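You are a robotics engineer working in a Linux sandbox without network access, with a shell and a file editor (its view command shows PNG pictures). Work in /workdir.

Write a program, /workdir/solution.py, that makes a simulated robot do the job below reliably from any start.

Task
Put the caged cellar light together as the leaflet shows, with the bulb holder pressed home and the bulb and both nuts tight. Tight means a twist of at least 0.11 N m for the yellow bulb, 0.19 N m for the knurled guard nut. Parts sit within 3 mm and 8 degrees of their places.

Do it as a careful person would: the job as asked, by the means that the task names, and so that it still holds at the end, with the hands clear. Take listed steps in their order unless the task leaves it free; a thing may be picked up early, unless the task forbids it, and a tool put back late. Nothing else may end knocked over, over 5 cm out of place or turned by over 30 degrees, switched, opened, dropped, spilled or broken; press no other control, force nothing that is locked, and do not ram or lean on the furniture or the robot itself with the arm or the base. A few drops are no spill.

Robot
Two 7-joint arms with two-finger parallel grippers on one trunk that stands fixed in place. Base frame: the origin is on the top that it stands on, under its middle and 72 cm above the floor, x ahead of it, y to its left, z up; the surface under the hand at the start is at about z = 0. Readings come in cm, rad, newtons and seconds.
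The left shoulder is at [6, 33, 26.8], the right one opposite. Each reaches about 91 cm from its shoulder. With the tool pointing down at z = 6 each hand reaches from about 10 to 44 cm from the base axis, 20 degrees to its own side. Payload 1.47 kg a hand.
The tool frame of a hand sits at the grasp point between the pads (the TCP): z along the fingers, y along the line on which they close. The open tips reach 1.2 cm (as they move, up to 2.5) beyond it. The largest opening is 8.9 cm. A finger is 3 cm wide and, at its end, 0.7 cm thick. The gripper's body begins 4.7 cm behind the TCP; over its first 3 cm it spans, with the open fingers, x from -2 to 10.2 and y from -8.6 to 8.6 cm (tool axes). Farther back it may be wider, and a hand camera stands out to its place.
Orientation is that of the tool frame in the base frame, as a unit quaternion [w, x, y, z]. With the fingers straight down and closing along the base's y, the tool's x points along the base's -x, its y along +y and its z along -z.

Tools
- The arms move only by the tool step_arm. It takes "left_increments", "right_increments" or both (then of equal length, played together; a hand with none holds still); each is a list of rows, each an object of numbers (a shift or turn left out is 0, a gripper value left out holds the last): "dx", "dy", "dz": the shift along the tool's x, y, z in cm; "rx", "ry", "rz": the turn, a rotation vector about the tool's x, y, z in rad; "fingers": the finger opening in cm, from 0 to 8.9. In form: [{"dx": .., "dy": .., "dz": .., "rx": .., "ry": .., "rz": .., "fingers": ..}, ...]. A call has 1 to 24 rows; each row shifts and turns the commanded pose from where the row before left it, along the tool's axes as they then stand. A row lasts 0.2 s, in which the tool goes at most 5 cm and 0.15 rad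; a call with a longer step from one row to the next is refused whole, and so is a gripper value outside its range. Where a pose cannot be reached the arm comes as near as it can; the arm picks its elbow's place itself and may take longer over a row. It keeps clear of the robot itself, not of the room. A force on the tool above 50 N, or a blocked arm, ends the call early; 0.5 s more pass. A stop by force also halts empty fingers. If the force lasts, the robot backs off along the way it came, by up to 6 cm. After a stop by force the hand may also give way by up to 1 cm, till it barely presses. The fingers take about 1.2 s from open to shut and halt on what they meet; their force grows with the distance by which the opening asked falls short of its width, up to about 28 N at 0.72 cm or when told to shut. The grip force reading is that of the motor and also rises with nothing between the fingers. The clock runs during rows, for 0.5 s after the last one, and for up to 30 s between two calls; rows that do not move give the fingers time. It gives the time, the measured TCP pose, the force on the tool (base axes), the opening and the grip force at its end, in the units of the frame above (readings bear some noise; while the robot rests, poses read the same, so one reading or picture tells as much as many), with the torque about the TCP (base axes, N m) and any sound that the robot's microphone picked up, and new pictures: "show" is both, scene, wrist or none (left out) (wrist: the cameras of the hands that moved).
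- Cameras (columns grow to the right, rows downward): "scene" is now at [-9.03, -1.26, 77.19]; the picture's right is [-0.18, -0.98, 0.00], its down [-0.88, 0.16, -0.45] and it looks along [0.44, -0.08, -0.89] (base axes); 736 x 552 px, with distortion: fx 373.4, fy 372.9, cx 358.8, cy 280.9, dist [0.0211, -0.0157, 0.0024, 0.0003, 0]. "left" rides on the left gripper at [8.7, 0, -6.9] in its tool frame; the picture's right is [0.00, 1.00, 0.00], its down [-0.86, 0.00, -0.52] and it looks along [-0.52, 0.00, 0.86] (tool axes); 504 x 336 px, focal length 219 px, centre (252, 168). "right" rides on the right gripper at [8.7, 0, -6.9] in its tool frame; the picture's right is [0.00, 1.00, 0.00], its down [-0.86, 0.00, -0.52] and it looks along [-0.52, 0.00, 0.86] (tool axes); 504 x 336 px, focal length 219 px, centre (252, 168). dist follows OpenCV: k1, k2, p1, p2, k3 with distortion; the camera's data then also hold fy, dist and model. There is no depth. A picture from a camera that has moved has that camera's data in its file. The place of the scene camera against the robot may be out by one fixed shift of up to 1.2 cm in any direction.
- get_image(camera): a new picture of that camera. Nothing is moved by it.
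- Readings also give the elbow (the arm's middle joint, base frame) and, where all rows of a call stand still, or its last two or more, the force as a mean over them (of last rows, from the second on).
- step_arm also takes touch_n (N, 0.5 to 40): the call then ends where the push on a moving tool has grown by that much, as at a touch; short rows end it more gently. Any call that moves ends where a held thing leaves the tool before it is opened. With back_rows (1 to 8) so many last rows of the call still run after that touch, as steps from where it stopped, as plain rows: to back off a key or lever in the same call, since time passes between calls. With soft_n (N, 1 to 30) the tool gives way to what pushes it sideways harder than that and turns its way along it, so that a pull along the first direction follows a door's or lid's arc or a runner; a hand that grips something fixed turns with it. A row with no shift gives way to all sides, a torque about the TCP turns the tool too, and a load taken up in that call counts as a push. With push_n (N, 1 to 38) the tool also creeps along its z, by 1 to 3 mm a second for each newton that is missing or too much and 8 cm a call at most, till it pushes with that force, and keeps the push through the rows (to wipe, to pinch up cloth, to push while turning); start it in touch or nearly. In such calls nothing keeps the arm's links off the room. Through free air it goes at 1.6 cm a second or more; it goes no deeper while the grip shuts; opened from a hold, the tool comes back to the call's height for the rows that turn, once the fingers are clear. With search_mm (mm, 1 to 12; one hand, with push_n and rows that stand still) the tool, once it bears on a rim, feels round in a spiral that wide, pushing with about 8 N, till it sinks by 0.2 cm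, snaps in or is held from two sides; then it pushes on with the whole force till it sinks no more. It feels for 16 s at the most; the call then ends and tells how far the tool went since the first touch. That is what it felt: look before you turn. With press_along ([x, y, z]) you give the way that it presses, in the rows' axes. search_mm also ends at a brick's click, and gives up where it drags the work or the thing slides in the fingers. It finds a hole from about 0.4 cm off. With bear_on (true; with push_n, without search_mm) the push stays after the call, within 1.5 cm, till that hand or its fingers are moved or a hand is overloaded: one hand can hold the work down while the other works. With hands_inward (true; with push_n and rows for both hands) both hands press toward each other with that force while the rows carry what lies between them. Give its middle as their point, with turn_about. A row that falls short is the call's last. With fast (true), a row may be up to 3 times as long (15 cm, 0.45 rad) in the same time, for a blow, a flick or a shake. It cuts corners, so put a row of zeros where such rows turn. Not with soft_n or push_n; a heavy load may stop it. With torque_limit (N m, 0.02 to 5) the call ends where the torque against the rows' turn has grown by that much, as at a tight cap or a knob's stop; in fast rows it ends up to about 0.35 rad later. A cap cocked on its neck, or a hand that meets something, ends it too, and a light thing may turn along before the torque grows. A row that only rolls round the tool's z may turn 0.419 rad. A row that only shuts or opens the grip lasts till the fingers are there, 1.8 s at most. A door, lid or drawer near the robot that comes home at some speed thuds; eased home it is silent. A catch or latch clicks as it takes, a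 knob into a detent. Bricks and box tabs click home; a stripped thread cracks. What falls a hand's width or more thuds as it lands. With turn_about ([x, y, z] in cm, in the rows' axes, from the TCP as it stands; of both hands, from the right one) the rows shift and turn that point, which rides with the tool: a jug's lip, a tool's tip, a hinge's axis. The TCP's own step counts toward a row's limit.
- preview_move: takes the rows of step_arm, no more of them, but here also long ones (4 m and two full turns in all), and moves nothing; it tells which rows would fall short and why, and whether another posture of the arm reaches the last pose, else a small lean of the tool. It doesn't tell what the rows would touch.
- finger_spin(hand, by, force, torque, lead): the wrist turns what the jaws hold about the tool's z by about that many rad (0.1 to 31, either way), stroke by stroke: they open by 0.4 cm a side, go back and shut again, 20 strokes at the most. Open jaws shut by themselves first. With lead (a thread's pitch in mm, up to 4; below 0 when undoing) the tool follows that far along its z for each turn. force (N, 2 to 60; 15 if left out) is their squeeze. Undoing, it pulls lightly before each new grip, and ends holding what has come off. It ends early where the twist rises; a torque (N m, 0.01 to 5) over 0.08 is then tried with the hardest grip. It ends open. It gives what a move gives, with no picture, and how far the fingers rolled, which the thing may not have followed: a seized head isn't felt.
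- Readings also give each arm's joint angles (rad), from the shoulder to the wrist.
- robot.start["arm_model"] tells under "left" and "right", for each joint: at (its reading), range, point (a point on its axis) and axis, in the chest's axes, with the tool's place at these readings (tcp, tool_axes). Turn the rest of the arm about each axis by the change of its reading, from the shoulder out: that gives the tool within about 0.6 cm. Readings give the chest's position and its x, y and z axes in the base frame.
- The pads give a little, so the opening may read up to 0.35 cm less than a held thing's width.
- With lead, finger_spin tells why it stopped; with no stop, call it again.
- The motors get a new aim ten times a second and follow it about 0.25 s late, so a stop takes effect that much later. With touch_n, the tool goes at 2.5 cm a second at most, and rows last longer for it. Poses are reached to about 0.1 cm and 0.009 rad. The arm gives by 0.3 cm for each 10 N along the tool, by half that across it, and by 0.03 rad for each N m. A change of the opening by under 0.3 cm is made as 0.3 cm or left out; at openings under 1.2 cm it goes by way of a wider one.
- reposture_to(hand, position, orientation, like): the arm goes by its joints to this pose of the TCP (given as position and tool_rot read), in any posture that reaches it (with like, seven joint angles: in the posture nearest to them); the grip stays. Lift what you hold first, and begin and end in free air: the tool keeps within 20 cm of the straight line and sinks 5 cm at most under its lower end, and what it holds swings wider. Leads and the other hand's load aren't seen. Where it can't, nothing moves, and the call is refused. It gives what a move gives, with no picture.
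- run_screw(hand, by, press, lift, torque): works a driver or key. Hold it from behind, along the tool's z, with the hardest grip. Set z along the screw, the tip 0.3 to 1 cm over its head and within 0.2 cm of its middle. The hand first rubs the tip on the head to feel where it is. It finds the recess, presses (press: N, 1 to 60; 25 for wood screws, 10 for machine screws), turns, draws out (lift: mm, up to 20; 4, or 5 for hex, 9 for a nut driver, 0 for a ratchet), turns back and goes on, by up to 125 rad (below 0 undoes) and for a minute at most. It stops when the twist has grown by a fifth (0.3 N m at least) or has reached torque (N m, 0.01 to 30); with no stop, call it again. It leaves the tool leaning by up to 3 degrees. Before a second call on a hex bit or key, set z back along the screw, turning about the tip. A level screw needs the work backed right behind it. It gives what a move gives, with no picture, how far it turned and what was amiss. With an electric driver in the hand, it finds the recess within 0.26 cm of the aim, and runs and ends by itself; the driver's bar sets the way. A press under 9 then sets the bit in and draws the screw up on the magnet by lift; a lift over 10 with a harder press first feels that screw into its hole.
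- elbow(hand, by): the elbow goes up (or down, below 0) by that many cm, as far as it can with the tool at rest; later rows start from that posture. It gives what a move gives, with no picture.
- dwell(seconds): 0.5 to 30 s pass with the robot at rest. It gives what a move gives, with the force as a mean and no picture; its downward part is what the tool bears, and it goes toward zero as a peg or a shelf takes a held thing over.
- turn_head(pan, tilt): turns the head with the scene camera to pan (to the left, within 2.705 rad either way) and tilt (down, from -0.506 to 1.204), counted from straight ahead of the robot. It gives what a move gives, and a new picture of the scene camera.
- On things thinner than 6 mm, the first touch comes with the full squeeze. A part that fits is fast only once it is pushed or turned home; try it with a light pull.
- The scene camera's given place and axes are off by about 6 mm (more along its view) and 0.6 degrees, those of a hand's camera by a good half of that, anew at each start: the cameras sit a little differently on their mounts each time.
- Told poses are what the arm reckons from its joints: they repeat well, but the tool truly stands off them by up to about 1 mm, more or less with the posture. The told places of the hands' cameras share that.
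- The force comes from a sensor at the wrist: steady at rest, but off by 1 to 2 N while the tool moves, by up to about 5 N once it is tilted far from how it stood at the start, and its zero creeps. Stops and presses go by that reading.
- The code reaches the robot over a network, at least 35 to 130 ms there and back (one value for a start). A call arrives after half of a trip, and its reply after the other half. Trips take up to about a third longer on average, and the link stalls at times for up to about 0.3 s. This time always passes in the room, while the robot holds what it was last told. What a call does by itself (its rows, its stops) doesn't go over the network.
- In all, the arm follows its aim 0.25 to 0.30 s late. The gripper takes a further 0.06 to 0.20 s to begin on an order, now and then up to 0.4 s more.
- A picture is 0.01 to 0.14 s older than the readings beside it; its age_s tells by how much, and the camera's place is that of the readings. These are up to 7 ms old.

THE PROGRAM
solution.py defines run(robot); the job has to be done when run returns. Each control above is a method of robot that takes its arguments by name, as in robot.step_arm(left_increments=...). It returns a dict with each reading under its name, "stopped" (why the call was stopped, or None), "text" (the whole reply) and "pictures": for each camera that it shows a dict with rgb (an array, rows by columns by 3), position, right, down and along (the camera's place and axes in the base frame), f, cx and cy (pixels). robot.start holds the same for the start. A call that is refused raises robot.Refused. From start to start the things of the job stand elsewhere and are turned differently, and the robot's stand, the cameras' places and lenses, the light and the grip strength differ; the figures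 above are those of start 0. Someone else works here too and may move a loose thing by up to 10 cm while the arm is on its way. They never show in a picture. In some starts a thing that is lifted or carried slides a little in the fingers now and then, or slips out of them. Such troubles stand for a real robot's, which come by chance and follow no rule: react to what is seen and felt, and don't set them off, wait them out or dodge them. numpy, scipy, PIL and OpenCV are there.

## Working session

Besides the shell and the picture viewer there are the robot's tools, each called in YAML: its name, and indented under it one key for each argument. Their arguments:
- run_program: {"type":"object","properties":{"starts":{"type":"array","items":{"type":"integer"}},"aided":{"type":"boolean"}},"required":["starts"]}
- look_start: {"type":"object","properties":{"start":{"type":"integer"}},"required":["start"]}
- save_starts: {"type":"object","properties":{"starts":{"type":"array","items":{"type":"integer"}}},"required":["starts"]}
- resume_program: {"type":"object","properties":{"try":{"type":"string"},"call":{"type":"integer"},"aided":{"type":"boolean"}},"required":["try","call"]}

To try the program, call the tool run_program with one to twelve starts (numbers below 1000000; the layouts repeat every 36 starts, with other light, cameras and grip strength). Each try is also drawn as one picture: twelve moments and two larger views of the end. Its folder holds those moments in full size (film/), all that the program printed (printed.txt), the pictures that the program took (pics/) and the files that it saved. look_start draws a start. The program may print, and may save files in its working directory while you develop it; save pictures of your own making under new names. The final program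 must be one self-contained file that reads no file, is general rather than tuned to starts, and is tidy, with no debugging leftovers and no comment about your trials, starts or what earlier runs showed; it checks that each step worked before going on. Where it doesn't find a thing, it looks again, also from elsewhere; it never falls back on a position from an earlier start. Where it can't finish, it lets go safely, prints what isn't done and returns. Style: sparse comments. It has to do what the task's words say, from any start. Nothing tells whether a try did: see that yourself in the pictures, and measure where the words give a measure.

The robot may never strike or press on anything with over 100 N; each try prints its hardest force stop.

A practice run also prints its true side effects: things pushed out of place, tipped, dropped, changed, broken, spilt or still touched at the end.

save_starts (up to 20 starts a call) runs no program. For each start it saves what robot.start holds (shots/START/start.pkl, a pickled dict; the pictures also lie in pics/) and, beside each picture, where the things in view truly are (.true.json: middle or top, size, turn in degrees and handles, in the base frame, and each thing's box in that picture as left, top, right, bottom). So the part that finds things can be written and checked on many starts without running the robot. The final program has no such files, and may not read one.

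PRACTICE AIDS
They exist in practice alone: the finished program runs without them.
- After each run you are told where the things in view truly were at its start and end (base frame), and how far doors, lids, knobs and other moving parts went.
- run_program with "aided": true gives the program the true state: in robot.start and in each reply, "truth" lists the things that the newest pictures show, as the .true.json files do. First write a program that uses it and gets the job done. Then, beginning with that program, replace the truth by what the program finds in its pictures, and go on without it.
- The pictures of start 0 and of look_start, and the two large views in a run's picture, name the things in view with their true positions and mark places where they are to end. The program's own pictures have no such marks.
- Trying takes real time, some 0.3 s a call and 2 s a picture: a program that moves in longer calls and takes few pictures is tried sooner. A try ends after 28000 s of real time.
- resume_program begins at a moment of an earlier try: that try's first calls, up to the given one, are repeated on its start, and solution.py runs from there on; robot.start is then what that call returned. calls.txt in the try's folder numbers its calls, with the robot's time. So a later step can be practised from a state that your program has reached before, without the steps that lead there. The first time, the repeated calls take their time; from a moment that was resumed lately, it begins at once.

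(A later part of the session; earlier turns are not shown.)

```bash
cd /workdir && cat src/g_grasps.py
```

```text
from f_search import *  # build: drop

LEANS = [0, *(side * lean for lean in (15, 30, 45, 54, 61, 72, 90, 120, 135, 150) for side in (1, -1))]
# Where on the pads a part is taken: how far from the finger tips, and how far off their middle.
PINCHES = [(2.2, 0), (1.5, 0), (1.1, 0), (0.8, 0), (0.55, 0),
           *((depth, side * aside) for depth, aside in ((1.1, 0.5), (0.8, 0.5), (0.8, 0.9), (0.55, 0.9)) for side in (1, -1))]
ROLLS = np.array([pose(R=turn(Z, a)) for a in range(0, 360, 15)])
HOVER = 6.0
THREAD = 0.49


class Part(Thing):
    """A part of the light.

    It is gripped, `width` wide, at one of the `stations` on its axis. It lies about at one of the `tilts` and
    may be put down at one of the `rests`. It goes to its `seat` on the base, and is lined up at each of the
    heights in `gates`. One that comes in `pieces`, a round core and a key, has to be turned the right way too.
    """

    def __init__(self, name, shape, width, stations, tilts, rests, seat, gates, pieces=None, leeway=0.25, torque=0.0):
        super().__init__(shape)
        self.name, self.width, self.stations, self.tilts, self.rests = name, width, stations, tilts, rests
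        self.seat, self.gates, self.leeway, self.torque = pose(seat), gates, leeway, torque
        self.core, self.key = pieces or (shape, None)
        self.size = np.linalg.norm(self.core.skin - self.core.middle, axis=1).max()
        self.opening = width + 1.6
        self.seated = self.done = False

    @functools.cache
    def grasps(self, lean):
        """Tool poses in the part's frame that lean so against its axis, and how poor a hold each is."""
        R = turn(Y, lean) @ DOWN
        station, depth, aside = np.array([(s, *pinch) for s in self.stations for pinch in PINCHES]).T
        tools = poses(np.outer(station, Z) - np.c_[aside, 0 * aside, finger_tip(self.width) - depth] @ R.T, R)
        poorness = 1.2 * np.maximum(1.2 - depth, 0) + 0.1 * np.abs(depth - 1.6) + 0.7 * np.abs(aside)
        fits = hand_room(tools, self.opening - 1.1, [Thing(self.shape, np.eye(4))]) > -0.02
        return tools[fits], poorness[fits]

    def squared(self, T, across=Y):
        """Pose T turned about the part's axis, where that makes no difference, so that its y is level."""
        if self.key:
            return T
        axis = T[:3, 2]
        y = unit(np.cross(Z, axis)) if abs(axis[2]) < 0.995 else unit(across - (across @ axis) * axis)
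        return pose(T[:3, 3], np.c_[np.cross(y, axis), y, axis])


class Gasket(Part):
    """A ring that gives when gripped across. It is picked by its WALL, but passes the bulb only held by its FACES."""
    THICKNESS = 0.5
    WALL = np.array([pose((0, 2.76, finger_tip(1.3)), DOWN @ turn(Z, a)) for a in (0, 180)])
    FACES = np.array([pose((2.75 + finger_tip(0.5), 0, 0.25), np.c_[Y, -Z, -X] @ turn(Z, a)) for a in (0, 180)])

    def grasps(self, lean):
        return self.WALL, np.zeros(len(self.WALL))


class Site:
    """A pose of a part, at which it is to be taken or left by a hand that comes straight down."""

    def __init__(self, rig, part, T, drop=0.0, rise=HOVER):
        self.arms, self.part, self.T, self.drop, self.rise = rig.arms, part, T, drop, rise
        self.obstacles = [t for t in rig.things if t.T is not None and t is not part]
        self.tables = {}

    def room(self, tools):
        room, points = hand_room(tools, self.part.width, self.obstacles), hand(self.part.opening)[1][::5]
        for up in (0, *np.arange(2, self.rise + 1, 3)):
            free = room > 0
            if free.any():
                more = (spare_room(carried(tools[free], points) + up * Z, 0, self.obstacles) if up
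                        else hand_room(tools[free], self.part.opening, self.obstacles))
                room[free] = np.minimum(room[free], more)
        return room

    def table(self, lean):
        """Tool poses by grasp and roll, the gaps that they leave under the part, and their cost by arm."""
        if lean not in self.tables:
            tools = self.T @ ROLLS @ self.part.grasps(lean)[0][:, None]
            tilt = np.degrees(np.arccos(np.clip(-tools[..., 2, 2], -1, 1)))
            cost, gaps = np.full(tilt.shape, np.inf), np.zeros(tilt.shape)
            for gap in np.arange(0, self.drop + 0.01, 0.2):
                left = np.isinf(cost) & (tilt < 95)
                if left.any():
                    tools[left, 2, 3] += gap - gaps[left]
                    room = self.room(tools[left])
                    gaps[left], cost[left] = gap, np.where(room > 0, 2 * np.maximum(0.4 - room, 0) + gap, np.inf)
            effort = np.zeros((len(self.arms), 1, len(ROLLS)))
            rolls = np.flatnonzero(np.isfinite(cost).any(0))
            if len(rolls):
                paths = np.array([self.path(tools[cost[:, roll].argmin(), roll]) for roll in rolls])
                for a, arm in enumerate(self.arms):
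                    effort[a, 0, rolls] = arm.postures(paths, [*self.obstacles, arm.other.linkage.column])[1]
            self.tables[lean] = tools, gaps, cost + 0.7 * (tilt / 45) ** 2 + effort
        return self.tables[lean]

    def path(self, tool):
        return [shifted(tool, self.rise * Z), tool]


class Plan:
    """The best way for one arm to carry a part from one site to another."""

    def __init__(self, here, there, limit=np.inf):
        part, half = here.part, len(ROLLS) // 2
        self.cost, self.here, self.there, self.axis, self.away = np.inf, here, there, Z, there.rise * Z
        for lean in LEANS:
            poorness = part.grasps(lean)[1] + 0.6 * bool(lean) + 0.008 * abs(lean)
            least = poorness.min(initial=np.inf) + 0.7 * (lean / 45) ** 2 * (there.T[2, 2] > 0.9) + 0.3
            if least >= min(self.cost, limit) or np.isinf(here.table(lean)[2]).all():
                continue
            (picks, _, taking), (places, gaps, leaving) = here.table(lean), there.table(lean)
            onward = np.minimum(leaving, np.roll(leaving, half, 2)) if part.key else leaving.min(2, keepdims=True)
            total = taking + onward + poorness[:, None]
            if total.min() < self.cost:
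                a, grasp, roll = np.unravel_index(total.argmin(), total.shape)
                last = min((roll % half, roll % half + half) if part.key else range(2 * half),
                           key=leaving[a, grasp].__getitem__)
                self.cost, self.arm, self.gap = total.min(), here.arms[a], gaps[grasp, last]
                self.pick, self.place = here.path(picks[grasp, roll]), there.path(places[grasp, last])


def backed(tool, by):
    return tool @ pose(-by * Z)


class Handover:
    """The best way for one arm to pick the gasket and pass it to the other, which lowers it from the side."""

    def __init__(self, rig, part):
        self.cost, self.here = np.inf, Site(rig, part, shifted(part.squared(part.T), 0.15 * Z))
        seat, obstacles = (rig.base.T @ part.seat)[:3, 3], self.here.obstacles
        for tilt, rim in itertools.product((8, 11, 14, 18), (2.0, 2.4, 2.9)):
            poorness, gap = 0.35 * (tilt - 8) + 2 * (rim - 2), rim - 2.6 * np.sin(np.radians(tilt))
            if poorness + 2 > self.cost:
                continue
            rings = [pose(seat + gap * Z, turn(Z, bearing) @ turn(Y, -tilt)) for bearing in range(0, 360, 8)]
            tools = (np.array(rings)[:, None] @ part.FACES).reshape(-1, 4, 4)
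            paths = np.array([[backed(shifted(tool, 17 * Z), 3), *(shifted(tool, up * Z) for up in (17, 10, 4, 0)),
                               backed(tool, 2.5), shifted(backed(tool, 2.5), 10 * Z)] for tool in tools])
            room = np.min([hand_room(paths[:, k], 1.3, obstacles) for k in range(paths.shape[1])], 0)
            free = np.flatnonzero(room > -0.05)
            for arm in rig.arms if len(free) else ():
                q, cost = arm.postures(paths[free], [*obstacles, arm.other.linkage.column], 8)
                cost += [0.012 * angle(-tool[:3, 2], (arm.linkage.shoulder - seat) * (1, 1, 0)) for tool in tools[free]]
                for k in np.argsort(cost):
                    if poorness + cost[k] + 1 < self.cost:
                        ring = rings[free[k] // 2]
                        self.consider(arm, q[k], paths[free[k]], shifted(ring, 17 * Z), gap, poorness + cost[k])
        if np.isinf(self.cost):
            raise Trouble('the hands find no way to bring the gasket to its seat')

    def consider(self, arm, q, path, ring, gap, cost):
        picks, _, taking = self.here.table(0)
        taking = taking[self.here.arms.index(arm.other)]
        offers = ring @ ROLLS[3:10] @ self.here.part.WALL[:, None]
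        paths = np.array([[backed(tool, 4), tool] for tool in offers.reshape(-1, 4, 4)])
        obstacles = [*self.here.obstacles, arm.linkage.column, *arm.body(arm.linkage.solve(path[1], q)[0][0])]
        efforts = arm.other.postures(paths, obstacles)[1] + np.where(hand_room(paths[:, 1], 3, obstacles) > 0.5, 0, np.inf)
        total = cost + 0.5 * (efforts.reshape(2, -1) + taking.min(1, keepdims=True) + 0.2 * np.abs(np.arange(-3, 4)))
        if total.min() < self.cost:
            grasp, roll = np.unravel_index(total.argmin(), total.shape)
            self.cost, self.giver, self.arm, self.gap, self.ring = total.min(), arm.other, arm, gap, ring
            self.pick, self.offer = self.here.path(picks[grasp, taking[grasp].argmin()]), paths[total.argmin()]
            self.place, self.axis, self.away = path, ring[:3, 2], path[5, :3, 3] - path[4, :3, 3]


def free_spots(rig, part):
    """Level places with the most room around them, the best first."""
    places = apply(rig.board.T, level(lattice((0, 0), (20, 28), 1.5).reshape(-1, 2), 0.0))
    radius = part.size + 1.5
    heights = ground(rig.board, places[:, None] + np.r_[circle(radius, 0)[0], circle(radius / 2, 0)[0]])
    places[:, 2] = heights.max(1)
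    others = [t for t in rig.things if t.T is not None and t not in (part, rig.board, rig.table)]
    others += [arm.linkage.column for arm in rig.arms]
    room = np.min([t.distance(places + up * Z, 20) for t in others for up in (0.8, 6)], 0)
    room[(np.ptp(heights, axis=1) > 0.1) | (room < radius)] = -np.inf
    return [places[j] for (_, j), in peaks(room[None], places, 3, 9)]


def plan_carry(rig, part):
    """How to take the part to its seat, or else to a place from which that can be done."""
    seat = Site(rig, part, rig.base.T @ part.seat, rise=part.gates[0] - part.seat[2, 3] + 2)
    here = Site(rig, part, part.squared(part.T))
    best = Plan(here, seat)
    worth = best.cost
    rests = ((spot, turn(Z, yaw) @ turn(Y, tilt)) for spot in free_spots(rig, part) for tilt in part.rests
             for yaw in ((90, 270, 0, 180, 45, 225, 135, 315) if tilt else (0,)))
    for k, (spot, R) in enumerate(rests):
        if worth < 7 + 0.7 * k:
            break
        T = pose(spot - (part.shape.skin @ R[2]).min() * Z - R @ part.shape.middle * (1, 1, 0), R)
        onward = Plan(Site(rig, part, T), seat, 8).cost
        if onward < 8:
            plan = Plan(here, Site(rig, part, T, 1.2 * (part.shape is NUT)))
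            if (plan.cost + onward) / 2 + 2 < worth:
                best, worth = plan, (plan.cost + onward) / 2 + 2
    if np.isinf(worth):
        raise Trouble(f'no hand can take the {part.name} as it lies')
    return best, best.there is seat


def swivelled(tool, point, degrees):
    R = turn(Z, degrees)
    return pose(point + R @ (tool[:3, 3] - point), R @ tool[:3, :3])


def plan_strokes(rig, part):
    """An arm that can screw the seated part down, and its path: from above to the part, and through one stroke."""
    site, options = Site(rig, part, shifted(part.T, -0.3 * Z)), []
    for lean in (0, 15, -15, 30, -30):
        tools, _, cost = site.table(lean)
        worst = cost = cost + part.grasps(lean)[1][:, None] + 0.03 * abs(lean)
        for span in range(1, 9):
            worst = np.maximum(worst, np.roll(cost, span, 2))
            for a, grasp, roll in zip(*np.nonzero(np.isfinite(worst))):
                options.append((worst[a, grasp, roll] + 10 / span, rig.arms[a], tools[grasp, roll], 15 * span))
    for _, arm, tool, span in sorted(options, key=lambda option: option[0])[:60]:
        path = [*site.path(tool), *(swivelled(tool, part.T[:3, 3], -span * k / 3) for k in (1, 2, 3))]
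        if np.isfinite(arm.postures(np.array([path]), arm.obstacles(True), 12)[1][0]):
            return arm, path, span
    raise Trouble(f'no hand can turn the {part.name}')


def light_parts():
    nuts = [Part(f'{side} nut', NUT, 2.4, [1.05], (0, 27, 55, 90, 180), (0, 90), (0, y, 6.2), [7.1], torque=0.19)
            for side, y in (('left', STUD), ('right', -STUD))]
    return [Part('bulb holder', HOLDER, 3.6, [2.2], (0, 25, 85), (), (0, 0, 5.5), [7.2], pieces=HOLDER_PIECES, leeway=0.9),
            Part('collar', COLLAR, 4.7, [1.2], (0, 15, 30, 90), (0,), (0, 0, 6.3), [9.0]),
            Part('bulb', BULB, 4.2, [6.2], (70, 82, 96), (82,), (0, 0, 6.85), [9.0], torque=0.11),
            Gasket('gasket', GASKET, 1.28, [0.25], (0, 15, 32), (50,), (0, 0, 4.22), [15.6, 9.2]),
            Part('globe', GLOBE, 6.0, [7.0, 5.0], (0, 11, 93), (93.7,), (0, 0, 4.7), [15.4, 9.0]),
            Part('guard', GUARD, 2.2, [12.4], (0, 8, 15), (0,), (0, 0, 5.3), [16.6, 7.1], pieces=GUARD_PIECES), *nuts]
```

```bash
cd /workdir && cat src/h_rig.py
```

```text
from g_grasps import *  # build: drop

SURE = 0.3
# Target against the board, distance, elevation and bearing of the views that take in the whole work.
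SURVEY = {'left': [((4, 18, 1.4), 33, 65, 150), ((-12, 12, 1.4), 33, 65, 30), ((0, 0, 6.8), 25, 50, 150),
                   ((0, 0, 6.8), 25, 60, 60)],
          'right': [((5, -20, 3.4), 33, 65, 210), ((-10, -20, 1.4), 33, 65, -20), ((0, 0, 6.8), 25, 50, 215),
                    ((0, 0, 6.8), 25, 60, -50)]}


def around(point, radius=3.0):
    return point + radius * np.array([0 * X, X, -X, Y, -Y])


class Rig:
    """The robot, and what it has seen of the things before it."""

    def __init__(self, robot):
        self.robot, self.state = robot, robot.start
        self.table, self.canopy = Thing(TABLE, np.eye(4)), Thing(UNEXPLORED, np.eye(4))
        self.board, self.base, self.leaflet, self.room = map(Thing, (BOARD, BASE, LEAFLET, SURROUNDINGS))
        self.parts = light_parts()
        self.things = [self.table, Thing(MAST, np.eye(4)), self.board, self.base, self.leaflet, self.room, *self.parts]
        self.arms = [Arm(self, 'left'), Arm(self, 'right')]

    @property
    def known(self):
        return [t for t in self.things if t.T is not None] + [arm.linkage.column for arm in self.arms]

    @property
    def loose(self):
        return [part for part in self.parts if not part.seated and all(arm.held is not part for arm in self.arms)]

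    @property
    def assembly(self):
        """The base with what is on it, as one thing to be fitted."""
        things = [self.base, *(part for part in self.parts if part.seated and not part.shape.clear)]
        return Unknown(things, (0.3, 0.3, 0.005, 0.001, 0.001, 0.04), self.base.T)

    def look(self, points, distance, elevation, bearing=None, arms=None, low=False):
        """A list with one picture of the points, or an empty one where no hand gets a view."""
        for arm in arms or sorted(self.arms, key=lambda arm: norm(arm.linkage.shoulder - points[0])):
            arm.other.park()
            q, _ = arm.viewpoint(points, distance, elevation, bearing, [] if low else [self.canopy])
            if q is not None:
                arm.travel(q)
                return [arm.picture()]
        return []

    def find_board(self):
        views = [arm.view(self.robot.start) for arm in self.arms]
        for y in (-14, 12, -40, None):
            found = []
            for T in standing_guesses(BOARD, (-6, 0, 6), lattice((30, -10), (16, 44), 1.0), 1.2, views, self.known, 3):
                board, base = Thing(BOARD, T), Thing(BASE, T)
                fit([Unknown([board, base], (2, 2, 0.01, 0.001, 0.001, 0.1), T)], views, self.known,
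                    (14, 12, 10, 8, 6, 5, 4, 3, 2, 2), True)
                found.append((min(likeness(board, views, [base]), agreement(base, views, [board])), board.T))
                for arm in self.arms:
                    arm.mount.offset = np.zeros(6)
            score, T = max(found, key=lambda pair: pair[0])
            if score > 0.33:
                self.board.T = self.base.T = self.room.T = T
                self.canopy = Thing(Shape(hull=[LOOSE_ROOM, LEAFLET_ROOM]), T)
                return
            if y is not None:
                views = [view for arm, aside in zip(self.arms, (10, -10))
                         for view in self.look(around(np.array([28, y + aside, 2.0])), 40, 70, 180, [arm])]
        raise Trouble('the board with the base is not to be seen')

    def survey(self, turned=0):
        return [view for arm in self.arms for target, distance, elevation, bearing in SURVEY[arm.side]
                for view in self.look(around(apply(self.board.T, target)), distance, elevation, bearing + turned, [arm])]

    def explore(self):
        """Finds the board, learns how the cameras sit, and then finds the leaflet and the parts."""
        self.find_board()
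        views = self.survey()
        fit([Unknown([t], (1, 1, 0.01, 0.001, 0.001, 0.03), t.T) for t in (self.board, self.base)], views, self.known,
            (14, 12, 10, 8, 6, 5, 4, 3, 2, 2), True)
        table = apply(self.board.T, level(np.r_[lattice((14, 0), (3, 32), 1), lattice((-15, 0), (4, 32), 1)], 0.05))
        table = table.reshape(-1, 3)
        for arm in self.arms:
            hues = [view.sample(view.hues, view.project(table)[None])[0][view.shows(table, self.known)]
                    for view in views if view.mount is arm.mount]
            arm.mount.grey = tuple(np.median(np.concatenate(hues), 0).tolist())
        self.find_leaflet(views)
        self.find_parts(views)

    def find_leaflet(self, views):
        xy, found = lattice(self.board.T[:2, 3] + (28, 0), (9, 15), 0.8), []
        for T in standing_guesses(LEAFLET, range(-15, 16, 3), xy, 0.8, views, self.known, 4):
            found.append(Thing(LEAFLET, T))
            fit([Unknown(found[-1:], (2, 2, 0.05, 0.005, 0.005, 0.1), T)], views, self.known, (7, 5, 4, 3, 2, 2))
        best = max(found, key=lambda thing: agreement(thing, views, self.known))
        if agreement(best, views, self.known) > 0.35:
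            self.leaflet.T, self.canopy = best.T, Thing(Shape(hull=[LOOSE_ROOM]), self.board.T)
        else:
            self.things.append(Thing(Shape(hull=[LEAFLET_ROOM]), self.board.T))

    def find_parts(self, views, reach=(26, 37)):
        for part in sorted(self.loose, key=lambda part: part.shape is NUT):
            if part.T is None:
                T, score = search(part, self.board.T[:3, 3], reach, self.board, views, self.known)
                part.T = T if score > 0.8 * SURE else None

    def notice_changes(self, views):
        """Looks for the loose parts that the pictures should show where they were, but don't."""
        for part in self.loose:
            if part.T is not None:
                seen = [view for view in views if norm(view.eye - part.middle) < 22 + 3 * part.size
                        and view.shows(apply(part.T, part.core.skin), [t for t in self.known if t is not part]).mean() > 0.6]
                if seen and not self.stays(part, seen, 0.8):
                    T, score = search(part, part.middle, 12, self.board, views, self.known)
                    part.T = T if score > SURE else None

    def stays(self, part, views, within):
        """Whether the pictures show the part so near to where it is thought to be."""
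        thing, others = Thing(part.shape, part.T), [t for t in self.known if t is not part]
        fit([Unknown([thing], (0.4, 0.4, 0.2, 0.05, 0.05, 0.05))], views, others, (5, 3, 2))
        aside = max(norm(np.cross(thing.middle - part.middle, unit(part.middle - view.eye))) for view in views)
        return aside < within and likeness(thing, views, others) > 0.7 * SURE

    def locate(self, part):
        """Finds out just how the part lies, and gives the pictures that show it."""
        views = []
        for attempt in range(5):
            if part.T is None or attempt < 2 and any(p.T is None for p in self.loose):
                self.find_parts(self.survey(50 * attempt) + views, (26 + 2 * attempt, 37 + 2 * attempt))
            if part.T is None:
                continue
            target = part.middle
            points = around(target + 0.3 * Z, 0.6 * part.size)
            views = self.look(points, 25, 62)
            self.notice_changes(views)
            if part.T is None or norm(part.middle - target) > 3 or attempt < 1 and any(p.T is None for p in self.loose):
                continue
            bearing = heading(views[0].eye - target) if views else 180
            for aside in (70, -70):
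                views += self.look(points, 15 + 1.5 * part.size, 42, bearing + aside, low=True)
            part.T, score = search(part, part.middle, 2, self.board, views, self.known)
            if score > SURE:
                settle(part, self.board, views, self.known)
                return views
            part.T = None
        raise Trouble(f'the {part.name} is not to be found')
```

```bash
cd /workdir && cat src/i_job.py
```

```text
from h_rig import *  # build: drop

ATTEMPTS = 8


class Job(Rig):
    def height(self, part):
        """How far the part is above its seat."""
        return part.T[2, 3] - (self.base.T @ part.seat)[2, 3]

    def reach(self, arm, path, width=None):
        """Brings the hand to the start of a path, in a posture from which it can follow it."""
        if not arm.other.held:
            arm.other.park()
        q, cost = arm.postures(np.array([path]), arm.obstacles(), 12)
        if np.isinf(cost[0]):
            raise Trouble(f'the {arm.side} arm does not reach')
        if width and abs(arm.width - width) > 0.3:
            arm.rise()
            arm.fingers(width)
        arm.travel(q[0])

    def pick(self, arm, plan, part, views):
        """Lowers the open hand round the part, after a last look at it, and lifts it."""
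        self.reach(arm, plan.pick, part.opening)
        view, planned = arm.picture(), plan.here.T
        if not self.stays(part, [view], 0.3):
            raise Trouble(f'the {part.name} is no longer where it was')
        settle(part, self.board, [*views, view], self.known)
        R = rotvec(turn_between(planned, part.T) * Z * bool(part.key)) @ planned[:3, :3]
        grip = inverse(plan.pick[1]) @ planned
        tool = pose(part.middle - R @ part.shape.middle, R) @ inverse(grip)
        if arm.move(shifted(tool, 1.2 * Z), 0.6, touch_n=6) or arm.move(tool, 0.3, touch_n=5):
            arm.unload()
        if norm(arm.pose[:3, 3] - tool[:3, 3]) > 0.3:
            arm.move(plan.pick[0], 0.6)
            raise Trouble(f'the hand met something on its way to the {part.name}')
        if not -0.5 < arm.fingers(0) - part.width < 0.25:
            arm.fingers(part.opening)
            arm.move(plan.pick[0], 0.6, touch_n=8)
            raise Trouble(f'the fingers did not close on the {part.name}')
        arm.hold(part, grip)
        if arm.lift(2, 0.5) or arm.lift(HOVER - 2):
            raise Trouble(f'the {part.name} did not come up')

    def sight(self, arm, watcher=None):
        """Measures how the part sits in the hand, and where the base is."""
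        part, views = arm.held, [a.picture() for a in (arm, watcher) if a]
        base = [self.assembly] if norm(part.middle - self.base.middle) < 22 and watcher else []
        fit(base, views, self.known, (8, 6, 4, 3))
        pinch = inverse(part.T) @ pose(apply(part.T, part.stations[0] * Z), arm.pose[:3, :3])
        guesses = [(part.T, (0.15, 0.05, 0.15, 0.005, 0.008, 0.005), 1.15),
                   *((T, (0.3, 0.08, 0.3, 0.02, 0.08, 0.02), 1) for T in slide_guesses(part, part.T @ pinch, views))]
        found = []
        for part.T, slack, favour in guesses:
            fit([Unknown([part], slack, part.T @ pinch), *base], views, self.known)
            found.append((favour * likeness(part, views, self.known), part.T))
        score, part.T = max(found, key=lambda pair: pair[0])
        if score < 0.7 * SURE:
            raise Trouble(f'the {part.name} is not seen in the hand')
        arm.grip = inverse(arm.pose) @ part.T

    def aim(self, arm, height, axis):
        """The tool pose that holds the part along the axis at this height above its seat."""
        part, seat = arm.held, self.base.T @ arm.held.seat
        R = swing(part.axis, axis) @ part.T[:3, :3]
        if part.key:
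            R = turn(Z, wrapped(heading(seat[:, 0]) - heading(R[:, 0]), 180)) @ R
        return pose(seat[:3, 3] + height * Z, R) @ inverse(arm.grip)

    def line_up(self, arm, watcher, height, axis):
        """Brings the part to this height over its seat, and corrects its place until the pictures agree."""
        goal = self.aim(arm, height, axis)
        for _ in range(4):
            if arm.move(goal, 0.6, touch_n=6):
                return
            self.sight(arm, watcher)
            last, goal = goal @ arm.grip, self.aim(arm, height, axis)
            wanted = goal @ arm.grip
            if norm(wanted[:2, 3] - last[:2, 3]) < 0.08 and norm(turn_between(wanted, last)) < 0.08 / arm.held.size + 0.006:
                break
        arm.move(goal, 0.6, touch_n=6)

    def pass_on(self, giver, ring, path, width):
        """Holds the gasket at pose `ring`, where the other hand comes in along the path and takes it over."""
        part, taker = giver.held, giver.other
        giver.move(self.aim(giver, ring[2, 3] - part.seat[2, 3], ring[:3, 2]), 0.6)
        self.reach(taker, path, width + 1.5)
        self.sight(giver, taker)
        shift = pose(part.T[:3, 3], swing(ring[:3, 2], part.axis) @ ring[:3, :3]) @ inverse(ring)
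        if taker.move(shift @ path[0]) or taker.move(shift @ path[1], 0.3, touch_n=5) or abs(taker.fingers(0) - width) > 0.35:
            taker.fingers(width + 1.5)
            taker.move(path[0], 0.6)
            raise Trouble(f'the {taker.side} hand did not get hold of the {part.name}')
        self.release(giver, -4 * giver.pose[:3, 2], giver.span + 1.4)
        taker.hold(part, inverse(path[1]) @ ring)

    def post_watcher(self, arm, plan):
        """Brings the free hand to where its camera sees the part go to its seat."""
        part, watcher = arm.held, arm.other
        seat = (self.base.T @ part.seat)[:3, 3]
        points = np.concatenate([around(seat + (z - part.seat[2, 3]) * Z + 0.5 * Z, part.core.high[0] + 0.3)[1:]
                                 for z in part.gates])
        lowest = arm.linkage.solve(min(plan.place, key=lambda tool: tool[2, 3]), arm.joints)[0][0]
        q, _ = watcher.viewpoint(points, 23, 32, None, [self.canopy, *arm.body(lowest), *arm.body((lowest + arm.joints) / 2)])
        if q is not None:
            watcher.travel(q)
            return watcher

    def sink(self, arm, height, touch):
        """Lowers the part to this height above its seat, or until it touches."""
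        part = arm.held
        rest = self.height(part) - height
        if rest < 0.8 or not arm.lift(0.6 - rest, 0.3, touch_n=touch):
            arm.lift(height - self.height(part), 0.12, touch_n=touch)
        return self.height(part)

    def insert(self, arm, gap):
        """Takes the part from its last gate to its seat; tells whether it got there."""
        part = arm.held
        if gap:
            return self.sink(arm, gap, 3) < gap + part.leeway
        if self.sink(arm, -0.15, 6) > part.leeway:
            arm.press(7, search_mm=3)
            arm.unload()
            self.sink(arm, -0.15, 6)
        there = self.height(part) <= part.leeway
        if there and part.shape is HOLDER:
            arm.press(30)
            there = self.height(part) < 0.2
        arm.unload()
        return there

    def release(self, arm, away, opening):
        arm.held = None
        arm.fingers(min(arm.span + 0.75, opening))
        if opening > arm.span + 1:
            arm.fingers(opening)
        clear = shifted(arm.aimed, away)
        arm.move(shifted(arm.aimed, 1.5 * unit(away)), 0.4, touch_n=8)
        arm.move(clear, 1.0)

    def set_down(self, arm, path):
        self.reach(arm, path)
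        arm.move(path[1], 0.3, touch_n=5)
        arm.unload()
        self.release(arm, HOVER * Z, arm.held.opening)

    def seat(self, plan, part):
        arm = plan.arm
        watcher = self.post_watcher(arm, plan)
        self.sight(arm, watcher)
        for gate in part.gates:
            self.line_up(arm, watcher, gate - part.seat[2, 3], plan.axis)
        for _ in range(3):
            if self.insert(arm, plan.gap):
                break
            arm.lift(max(part.gates[-1] - part.seat[2, 3] - self.height(part), 0.6), 0.4)
            self.sight(arm, watcher)
            self.line_up(arm, watcher, self.height(part), plan.axis)
        else:
            arm.lift(plan.place[0][2, 3] - arm.pose[2, 3], 0.6)
            raise Trouble(f'the {part.name} does not go to its seat')
        self.release(arm, plan.away, 1.3 if plan.gap else part.opening)
        if plan.gap:
            arm.lift(10)
        self.check_seat(part, [a.picture() for a in (arm, watcher) if a])

    def check_seat(self, part, views):
        part.T = pose((self.base.T @ part.seat)[:3, 3], swing(part.axis, Z) @ part.T[:3, :3])
        fit([Unknown([part], (0.5, 0.5, 0.5, 0.1, 0.1, 0.05)), self.assembly], views, self.known)
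        seat = self.base.T @ part.seat
        part.seated = (likeness(part, views, self.known) > 0.6 * SURE and norm(part.T[:3, 3] - seat[:3, 3]) < 0.3
                       and angle(part.axis, Z) < 8)
        if not part.seated:
            raise Trouble(f'the {part.name} is not on its seat')
        part.T = seat

    def stroke(self, arm, part, tool, span):
        """Turns the part by one stroke and lets go; tells whether it has become tight."""
        centre, idle, count = part.T[:3, 3], arm.twist(part.T[:3, 3]), span // 8 + 1
        if abs(arm.fingers(0) - part.width) > 0.4:
            raise Trouble(f'the fingers did not close on the {part.name}')
        path = [shifted(swivelled(tool, centre, -span * s), -0.11 * s * Z) for s in np.arange(1, count + 1) / count]
        if arm.follow(path, torque_limit=0.5 * part.torque):
            while (arm.twist(centre) - idle < 1.6 * part.torque
                   and np.degrees(norm(turn_between(tool, arm.aimed))) < span):
                if arm.follow([swivelled(arm.aimed, centre, -1.5)]):
                    break
        twist = arm.twist(centre)
        arm.fingers(part.width + 0.8)
        return twist - arm.twist(centre) > 1.4 * part.torque

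    def tighten(self, part):
        arm, path, span = plan_strokes(self, part)
        self.reach(arm, path, part.opening)
        tool, tight = path[1], False
        if not arm.move(tool, 0.4, touch_n=6):
            for _ in range(2800 // span):
                tight = self.stroke(arm, part, tool, span)
                if tight:
                    break
                gone = np.degrees(norm(turn_between(tool, arm.aimed)))
                arm.follow([swivelled(tool, part.T[:3, 3], -a) for a in np.linspace(gone, 0, int(gone / 8) + 2)[1:]])
        arm.fingers(part.opening)
        arm.lift(HOVER, 0.6)
        if not tight:
            raise Trouble(f'the {part.name} does not get tight')
        part.T = shifted(self.base.T @ part.seat, -THREAD * Z)

    def mount(self, part):
        views = self.locate(part)
        plan, final = plan_carry(self, part)
        try:
            self.pick(plan.arm, plan, part, views)
            if final:
                self.reach(plan.arm, plan.place)
                self.seat(plan, part)
            else:
                self.set_down(plan.arm, plan.place)
        except Trouble:
            if plan.arm.held:
                self.set_down(plan.arm, plan.pick)
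            raise

    def mount_gasket(self, part):
        views = self.locate(part)
        plan = Handover(self, part)
        try:
            self.pick(plan.giver, plan, part, views)
            self.reach(plan.giver, plan.offer[::-1])
            self.sight(plan.giver)
            self.pass_on(plan.giver, plan.ring, plan.place, part.THICKNESS)
            self.seat(plan, part)
        except Trouble:
            if plan.arm.held:
                self.pass_on(plan.arm, plan.ring, plan.offer, part.width)
            if plan.giver.held:
                self.set_down(plan.giver, plan.pick)
            raise

    def complete(self, part):
        """Mounts the part and, if it is to be tight, tightens it; a step that fails is begun again."""
        trouble = Trouble(f'the {part.name} was put down again and again')
        for _ in range(ATTEMPTS):
            try:
                if not part.seated:
                    self.mount_gasket(part) if part.shape is GASKET else self.mount(part)
                if part.seated:
                    if part.torque:
                        self.tighten(part)
                    part.done = True
                    return
            except Trouble as failure:
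                trouble = failure
        raise trouble


def run(robot):
    job = Job(robot)
    try:
        job.explore()
        for part in job.parts:
            job.complete(part)
    except Trouble as trouble:
        print(f'Stopped because {trouble}. Not done:', ', '.join(part.name for part in job.parts if not part.done))
    for arm in job.arms:
        arm.park()
```

```bash
cd /workdir && cat src/d_vision.py src/f_search.py
```

```text
from c_kinematics import *  # build: drop

BINS = 8


class Mount:
    """How a camera really sits on its hand, against what is told, and how it renders the table's grey."""
    SLACK = 0.35, 0.35, 0.7, 0.006, 0.006, 0.006

    def __init__(self):
        self.offset, self.grey = np.zeros(6), (0.0, 0.0)


class View:
    """A picture, with the parts of the robot that stood in its way."""

    def __init__(self, shot, mount, tool, width, blockers):
        self.rgb, self.mount, self.tool, self.width = np.asarray(shot['rgb']), mount, tool, width
        self.blockers = [Thing(hand(width)[0], tool), *blockers]
        self.image = cv2.GaussianBlur(self.rgb.astype(np.float32), (0, 0), 0.7)
        red, green, blue = cv2.split(np.log(cv2.GaussianBlur(self.image, (0, 0), 0.9) + 8))
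        self.hues = np.dstack([red - green, 2.2 * green - 1.2 * red - blue])
        u, _, v = np.linalg.svd(np.array([shot['right'], shot['down'], shot['along']]).T)
        self.told, self.focus = pose(shot['position'], u @ v), shot['f']
        self.centre, self.size = np.array([shot['cx'], shot['cy']]) - 0.5, np.array(self.rgb.shape[1::-1])
        self.maps, self.offset, self.corrected = {}, None, None

    @property
    def T(self):
        if self.offset is not self.mount.offset:
            self.offset, self.corrected = self.mount.offset, nudged(self.told, self.mount.offset)
        return self.corrected

    @property
    def eye(self):
        return self.T[:3, 3]

    def glass_image(self):
        """The picture with its tint brought out, in which glass has an outline and shadows have little."""
        return np.dstack([0.5 * self.image, 250 * np.clip(self.hues[..., 1] - self.mount.grey[1], -0.04, 0.14)])

    def project(self, points):
        q = local(self.T, points)
        return q[..., :2] / np.maximum(q[..., 2:], 0.1) * self.focus + self.centre

    def shows(self, points, others=()):
        pixels, eye = self.project(points), self.eye
        seen = ((pixels > 3) & (pixels < self.size - 4)).all(1)
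        for thing in [*self.blockers, *others]:
            if seen.any() and thing.T is not None:
                seen[seen] = ~thing.hides(points[seen], eye)
        return seen

    def normals(self, points, tangents):
        return unit(self.project(points + 0.01 * tangents) - self.project(points))[:, ::-1] * (1, -1)

    def outline(self, thing, others):
        """The edge points of a thing that are in sight, and their normals in the picture."""
        points, tangents = thing.edges(self.eye)
        seen = self.shows(points, [thing, *(t for t in others if t is not thing)])
        return points[seen], self.normals(points[seen], tangents[seen])

    def pad_outline(self):
        points, tangents = pad_edges(self.width)
        points = apply(self.tool, points)
        return points, self.normals(points, tangents @ self.tool[:3, :3].T)

    def sample(self, image, pixels):
        pixels = np.asarray(pixels, np.float32)
        return cv2.remap(image, pixels[..., 0], pixels[..., 1], cv2.INTER_LINEAR, borderMode=cv2.BORDER_REPLICATE)

    def nearest_edges(self, points, normals, reach, glass=False):
        """How far along each normal the likeliest edge lies, and how clear it is."""
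        steps = np.arange(-reach - 1, reach + 1.01, 0.5)
        lines = self.project(points)[:, None] + steps[:, None] * normals[:, None]
        aside = 1.2 * normals[:, None, ::-1] * (1, -1)
        left, middle, right = (self.sample(self.glass_image if glass else self.image, lines + k * aside)
                               for k in (-1, 0, 1))
        profile = (left + middle + right) / 3
        slope = np.linalg.norm(profile[:, 2:] - profile[:, :-2], axis=2)
        skew = np.linalg.norm(right - left, axis=2)[:, 2:-2] / 2.4
        before, here, after = slope[:, :-2], slope[:, 1:-1], slope[:, 2:]
        strength = np.maximum(here - 1.5 * skew - (0.7 if glass else 1.5), 0)
        strength = (here >= before) * (here > after) * strength / (strength + (2 if glass else 5))
        best = np.arange(len(points)), (strength * np.exp(-(steps[2:-2] / reach) ** 2 * 1.4)).argmax(1)
        bend = np.minimum(before - 2 * here + after, -1e-6)[best]
        return steps[2:-2][best[1]] + np.clip(0.25 * (before - after)[best] / bend, -0.25, 0.25), strength[best]

    def edge_map(self, spread, glass):
        """For each direction, how much more of an edge there is near each pixel than in other directions."""
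        if (spread, glass) not in self.maps:
            image = 1.5 * self.glass_image if glass else self.image
            du, dv = (cv2.Sobel(image, -1, *order) / 8 for order in ((1, 0), (0, 1)))
            double = (du ** 2 - dv ** 2 + 2j * du * dv).sum(2)
            slope, direction = np.sqrt(np.abs(double)), np.angle(double) / 2
            grid = np.dstack(np.meshgrid(*map(np.arange, self.size)))
            across = np.dstack([np.cos(direction), np.sin(direction)])
            crest = (slope >= self.sample(slope, grid + across)) & (slope >= self.sample(slope, grid - across))
            strength = np.maximum(slope - 2.5, 0)
            strength = crest * strength / (strength + 4)
            disc = cv2.getStructuringElement(cv2.MORPH_ELLIPSE, (2 * spread + 1,) * 2)
            maps = []
            for k in range(BINS):
                aligned = strength * np.maximum(np.cos(2 * (direction - np.pi * k / BINS)), 0) ** 3
                maps.append(cv2.GaussianBlur(cv2.dilate(aligned.astype(np.float32), disc), (0, 0), 0.5 * spread))
            self.maps[spread, glass] = np.pad(maps - 0.6 * np.mean(maps, 0), ((0, 0), (1, 1), (1, 1))).astype(np.float16)
        return self.maps[spread, glass]

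    def colour_map(self, colour):
        if (colour, self.mount.grey) not in self.maps:
            hues, (low, high) = self.hues - self.mount.grey, np.transpose(colour[:2])
            inside = np.minimum(hues - low, high - hues).min(2)
            self.maps[colour, self.mount.grey] = np.pad(np.clip(0.5 + inside / colour[2], 0, 1), 1)[None].astype(np.float16)
        return self.maps[colour, self.mount.grey]

    def answers(self, maps, layers, points, shifts):
        """The mean of the maps at the points, for each shift of them."""
        T = self.T
        a, b = local(T, points).T.astype(np.float32), (shifts @ T[:3, :3]).T.astype(np.float32)
        scale = np.float32(self.focus) / np.maximum(a[2] + b[2, :, None], 1)
        u, v = (np.clip((a[k] + b[k, :, None]) * scale + np.float32(self.centre[k] + 1.5), 0, self.size[k] + 1)
                .astype(np.int32) for k in (0, 1))
        return maps.take((layers * maps.shape[1] + v) * maps.shape[2] + u).mean(1, dtype=np.float32)

    def edge_answers(self, thing, shifts, spread, count=48):
        points, tangents = thing.edges(self.eye)
        some = np.linspace(0, len(points) - 1, min(len(points), 2 * count)).astype(int)
        some = some[~thing.hides(points[some], self.eye)]
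        some = some[::max(1, round(len(some) / count))]
        normals = self.normals(points[some], tangents[some])
        bins = np.round(np.arctan2(normals[:, 1], normals[:, 0]) / np.pi * BINS).astype(np.int32) % BINS
        return self.answers(self.edge_map(spread, thing.shape.clear), bins, points[some], shifts)

    def colour_answers(self, thing, shifts):
        """How much more of its colour there is on the thing than around it."""
        shape, maps = thing.shape, self.colour_map(thing.shape.colour)
        return (self.answers(maps, 0, apply(thing.T, shape.paint), shifts)
                - self.answers(maps, 0, apply(thing.T, shape.halo(local(thing.T, self.eye))), shifts))


class Unknown:
    """Things whose common pose is to be fitted: how far it may be off along and about the axes of a frame."""

    def __init__(self, things, slack, frame=None):
        self.things, self.slack = things, np.array(slack, float)
        self.frame = pose(things[0].middle) if frame is None else frame
        self.starts, self.step = [inverse(self.frame) @ thing.T for thing in things], np.zeros(6)

    def update(self, change):
        self.step += change
        for thing, start in zip(self.things, self.starts):
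            thing.T = nudged(self.frame, self.step) @ start


def fit(unknowns, views, others=(), reaches=(5, 4, 3, 2, 2), calibrate=False):
    """Moves the things, and on request the camera mounts, until their edges lie on those in the pictures."""
    mounts = list(dict.fromkeys(view.mount for view in views)) if calibrate else []
    targets = [(i, thing) for i, unknown in enumerate(unknowns) for thing in unknown.things]
    others = list(dict.fromkeys([*others, *(thing for _, thing in targets)]))
    first_mount, first_view = 6 * len(unknowns), 6 * (len(unknowns) + len(mounts))
    slack = np.concatenate([*(u.slack for u in unknowns), *[Mount.SLACK] * len(mounts), np.full(3 * len(views), 0.05)])
    for reach in reaches:
        rows, misses, weights = [], [], []
        for (i, thing), (j, view) in itertools.product(targets + [(0, None)] * calibrate, enumerate(views)):
            points, normals = view.outline(thing, others) if thing else view.pad_outline()
            if len(points) < 4:
                continue
            miss, weight = view.nearest_edges(points, normals, reach, thing and thing.shape.clear)
            T = view.T
            q = local(T, points)
            pull = np.c_[normals, -(normals * q[:, :2]).sum(1) / q[:, 2]] * view.focus / q[:, 2:]
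            J = np.zeros((len(points), len(slack)))
            if thing:
                frame, step = unknowns[i].frame, unknowns[i].step
                own = pull @ T[:3, :3].T @ frame[:3, :3]
                J[:, 6 * i:6 * i + 6] = np.c_[own, np.cross(local(frame, points) - step[:3], own)]
                J[:, first_view + 3 * j:first_view + 3 * j + 3] = pull
            if calibrate:
                k = first_mount + 6 * mounts.index(view.mount)
                J[:, k:k + 6] = -np.c_[pull, np.cross(q, pull)]
            rows.append(J), misses.append(miss), weights.append(weight)
        if not rows:
            return
        J, miss, weight = map(np.concatenate, (rows, misses, weights))
        now = np.concatenate([*(u.step for u in unknowns), *(m.offset for m in mounts), np.zeros(3 * len(views))])
        change = np.zeros(len(slack))
        for _ in range(5):
            trust = weight / (1 + ((miss - J @ change) / (0.3 * reach)) ** 2) / (0.5 * reach) ** 2
            change = np.linalg.solve(J.T @ (J * trust[:, None]) + np.diag(slack ** -2),
                                     J.T @ (trust * miss) - now / slack ** 2)
        for i, unknown in enumerate(unknowns):
            unknown.update(change[6 * i:6 * i + 6])
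        for k, mount in enumerate(mounts):
            mount.offset = mount.offset + change[first_mount + 6 * k:first_mount + 6 * k + 6]


def agreement(thing, views, others=()):
    """The share of the thing's visible edges that the pictures bear out."""
    found, count = 0.0, 15
    for view in views:
        points, normals = view.outline(thing, others)
        if len(points):
            miss, strength = view.nearest_edges(points, normals, 2, thing.shape.clear)
            found, count = found + (strength * np.exp(-miss ** 2 / 1.5)).sum(), count + len(points)
    return found / count


def contrast(thing, views, others=()):
    """The share of the thing that shows its colour, less that of its surroundings."""
    others, found, count = [t for t in others if t is not thing], 0.0, 0.2
    for view in views:
        seen = view.shows(apply(thing.T, thing.shape.paint), others).mean() ** 2
        found, count = found + seen * view.colour_answers(thing, np.zeros((1, 3)))[0], count + seen
    return found / count


def likeness(thing, views, others=()):
    edges = agreement(thing, views, others)
    return (edges + 0.7 * contrast(thing, views, others)) / 2 if thing.shape.colour else edges


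def sweep(shape, R, places, views, sights, grid):
    """How well the shape matches the pictures in attitude R with its middle at each of the places."""
    total, seen = np.zeros(len(places)), np.full(len(places), 0.7)
    _, tiles = np.unique(np.floor(places[:, :2] / 14) @ (100, 1), return_inverse=True)
    for tile in range(tiles.max() + 1):
        index = np.flatnonzero(tiles == tile)
        middle = places[index].mean(0)
        model = Thing(shape, pose(middle - R @ shape.middle, R))
        for view, sight in zip(views, sights):
            chosen = index[sight[index]]
            if len(chosen):
                spread = int(np.clip(round(0.85 * grid * view.focus / norm(view.eye - middle)), 2, 6))
                total[chosen] += view.edge_answers(model, places[chosen] - middle, spread)
                if shape.colour:
                    total[chosen] += 0.5 * view.colour_answers(model, places[chosen] - middle)
                seen[chosen] += 1
    return total / seen
from e_arm import *  # build: drop


def lattice(centre, reach, grid):
    axes = [c + grid * np.arange(-int(r / grid), int(r / grid) + 1) for c, r in zip(centre, np.broadcast_to(reach, 2))]
    return np.stack(np.meshgrid(*axes, indexing='ij'), -1)


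def level(xy, z):
    return np.concatenate([xy, np.broadcast_to(z, xy.shape[:-1])[..., None]], -1)


@functools.cache
def board_heights():
    xy = lattice((0, 0), (11, 31), 0.2)
    heights = np.zeros(xy.shape[:2])
    for z in (BOARD_TOP, 1.87, 2.0, 3.2, 4.22, 5.5):
        heights[np.minimum(BOARD.distance(level(xy, z - 0.1)), BASE.distance(level(xy, z - 0.1))) < 0] = z
    return heights


def ground(board, points):
    """The height of the table, the board or what is fixed on it under the points."""
    heights = board_heights()
    i, j = np.moveaxis((local(board.T, points)[..., :2] + (11.1, 31.1)) / 0.2, -1, 0).astype(int)
    return heights[np.clip(i, 0, heights.shape[0] - 1), np.clip(j, 0, heights.shape[1] - 1)]


def peaks(scores, places, count, apart):
    """For each of the best places, its two best pairs of attitude and place."""
    best = scores.max(0)
    for _ in range(count):
        gaps = np.linalg.norm(places[:, :2] - places[best.argmax(), :2], axis=1)
        if np.isinf(best.max()):
            return
        near = np.flatnonzero(gaps < 1.1)
        yield [(a, near[scores[a, near].argmax()]) for a in np.argsort(-scores[:, near].max(1))[:2]]
        best[gaps < apart] = -np.inf


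def standing_guesses(shape, yaws, xy, grid, views, others, count):
    """Likely poses of something large that stands on the table."""
    places = level(xy.reshape(-1, 2), shape.middle[2])
    sights, turns = [np.ones(len(places), bool)] * len(views), [turn(Z, yaw) for yaw in yaws]
    scores = np.array([sweep(shape, R, places, views, sights, grid) for R in turns])
    return [pose(places[j] - turns[a] @ shape.middle, turns[a]) for (a, j), _ in peaks(scores, places, count, 3)]


def resting_guesses(shape, tilts, xy, grid, board, views, others, count):
    """Likely poses, in pairs, of a round part that lies about."""
    places = level(xy.reshape(-1, 2), 0.0)
    places[:, 2] = ground(board, places) + min(shape.middle[2], shape.high[0])
    sights = np.array([view.shows(places, others) for view in views])
    keep = sights.any(0) & (np.min([t.distance(places + 0.3 * Z, 1) for t in others], 0) > 0)
    if shape.colour:
        radius, maps = shape.high[0], [view.colour_map(shape.colour) for view in views]
        spot, around = np.r_[circle(0.5 * radius, 0)[0], circle(0.85 * radius, 0)[0]], circle(1.5 * radius + 0.8, 0)[0]
        votes = sum(sight * (view.answers(m, 0, spot, places) - view.answers(m, 0, around, places))
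                    for view, sight, m in zip(views, sights, maps)) * keep / (sights.sum(0) + 0.7)
        near = 0.3 * (shape.high[2] - shape.low[2]) + 0.9
        blobs = [j for (_, j), in peaks(votes[None], places, count, near + 1) if votes[j] >= 0.4 * votes.max()]
        keep &= np.linalg.norm(places[:, None, :2] - places[blobs, :2], axis=2).min(1) < near
    places, sights = places[keep], sights[:, keep]
    if not len(places):
        return []
    skin, turns, middles = shape.skin - shape.middle, [], []
    for tilt in tilts:
        steps = int(np.pi * np.sin(np.radians(tilt)) * np.linalg.norm(skin, axis=1).max() / grid) + 1
        for R in (turn(Z, 360 * k / steps) @ turn(Y, tilt) for k in range(steps)):
            low = skin @ R.T
            low = low[np.argsort(low[:, 2])[:60]]
            turns.append(R)
            middles.append(level(places[:, :2], (ground(board, places[:, None] + low) - low[:, 2]).max(1)))
    scores = np.array([sweep(shape, R, middle, views, sights, grid) for R, middle in zip(turns, middles)])
    return [[pose(middles[a][j] - turns[a] @ shape.middle, turns[a]) for a, j in pair]
            for pair in peaks(scores, places, count, 2.5)]


def overlaps(thing, others):
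    points = apply(thing.T, thing.shape.skin)
    return any(t.distance(points, 0).min() < -1.3 or t.shape is thing.shape and norm(t.middle - thing.middle) < 1.6
               for t in others)


def search(part, centre, reach, board, views, others):
    """The likeliest pose of the part within reach of the centre, and how like the part it looks."""
    others = [t for t in others if t is not part]
    grid = 0.25 + 0.075 * part.size
    pairs = resting_guesses(part.core, part.tilts, lattice(centre[:2], reach, grid), grid, board, views, others,
                            4 if np.max(reach) > 3 else 1)
    found = [(None, 0.0)]
    for T in itertools.chain(*pairs, [] if part.T is None else [part.T]):
        thing = Thing(part.core, T)
        fit([Unknown([thing], (1, 1, 0.5, 0.3, 0.3, 0.3))], views, others)
        if not overlaps(thing, others):
            found.append((thing.T, likeness(thing, views, others)))
    T, score = max(found, key=lambda pair: pair[1])
    return (keyed_pose(part, T, board, views, others) if T is not None and part.key else T), score


def keyed_pose(part, T, board, views, others):
    """Pose T turned about the part's axis to fit its key; square to the board where nothing else is seen."""
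    T = pose(T[:3, 3], swing(Z, T[:3, 2]) @ board.T[:3, :3])
    scores = {a: agreement(Thing(part.key, T @ pose(R=turn(Z, a))), views, [*others, Thing(part.core, T)])
              + 0.12 * (a == 0) for a in range(-88, 92, 4)}
    thing = Thing(part.shape, T @ pose(R=turn(Z, max(scores, key=scores.get))))
    fit([Unknown([thing], (0.5, 0.5, 0.3, 0.1, 0.1, 0.05))], views, others)
    return thing.T


def settle(part, board, views, others, reaches=(3, 2, 2)):
    """Fits a part that lies about; one that nearly stands or nearly touches the ground is taken to do so."""
    up = Z * np.sign(part.axis[2])
    slack = 0.5, 0.5, 0.2, 0.08, 0.08, 0.03
    if angle(part.axis, up) < 4 + 8 / part.size:
        R, skin = swing(part.axis, up) @ part.T[:3, :3], part.core.skin
        T = pose(part.middle - R @ part.shape.middle, R)
        skin = apply(T, skin)
        gap = (skin[:, 2] - ground(board, skin)).min()
        if abs(gap) < 0.4:
            part.T, slack = shifted(T, -gap * Z), (0.5, 0.5, 0.01, 0.002, 0.002, 0.03)
    fit([Unknown([part], slack)], views, others, reaches)


def slide_guesses(part, pinch, views):
    """Likely poses of a part that has slid and turned between the pads; these close along the y of `pinch`."""
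    slides = lattice((0, 0), 1.6, 0.25).reshape(-1, 2) @ pinch[:3, [0, 2]].T
    turns = [turn(pinch[:3, 1], a) for a in range(-28, 29, 7)]
    starts = [pose(pinch[:3, 3] + R @ (part.T[:3, 3] - pinch[:3, 3]), R @ part.T[:3, :3]) for R in turns]
    scores = np.array([sweep(part.shape, T[:3, :3], apply(T, part.shape.middle) + slides, views,
                             [np.ones(len(slides), bool)] * len(views), 0.2) for T in starts])
    return [shifted(starts[a], slides[scores[a].argmax()]) for a in {4, *np.argsort(-scores.max(1))[:2]}]
```

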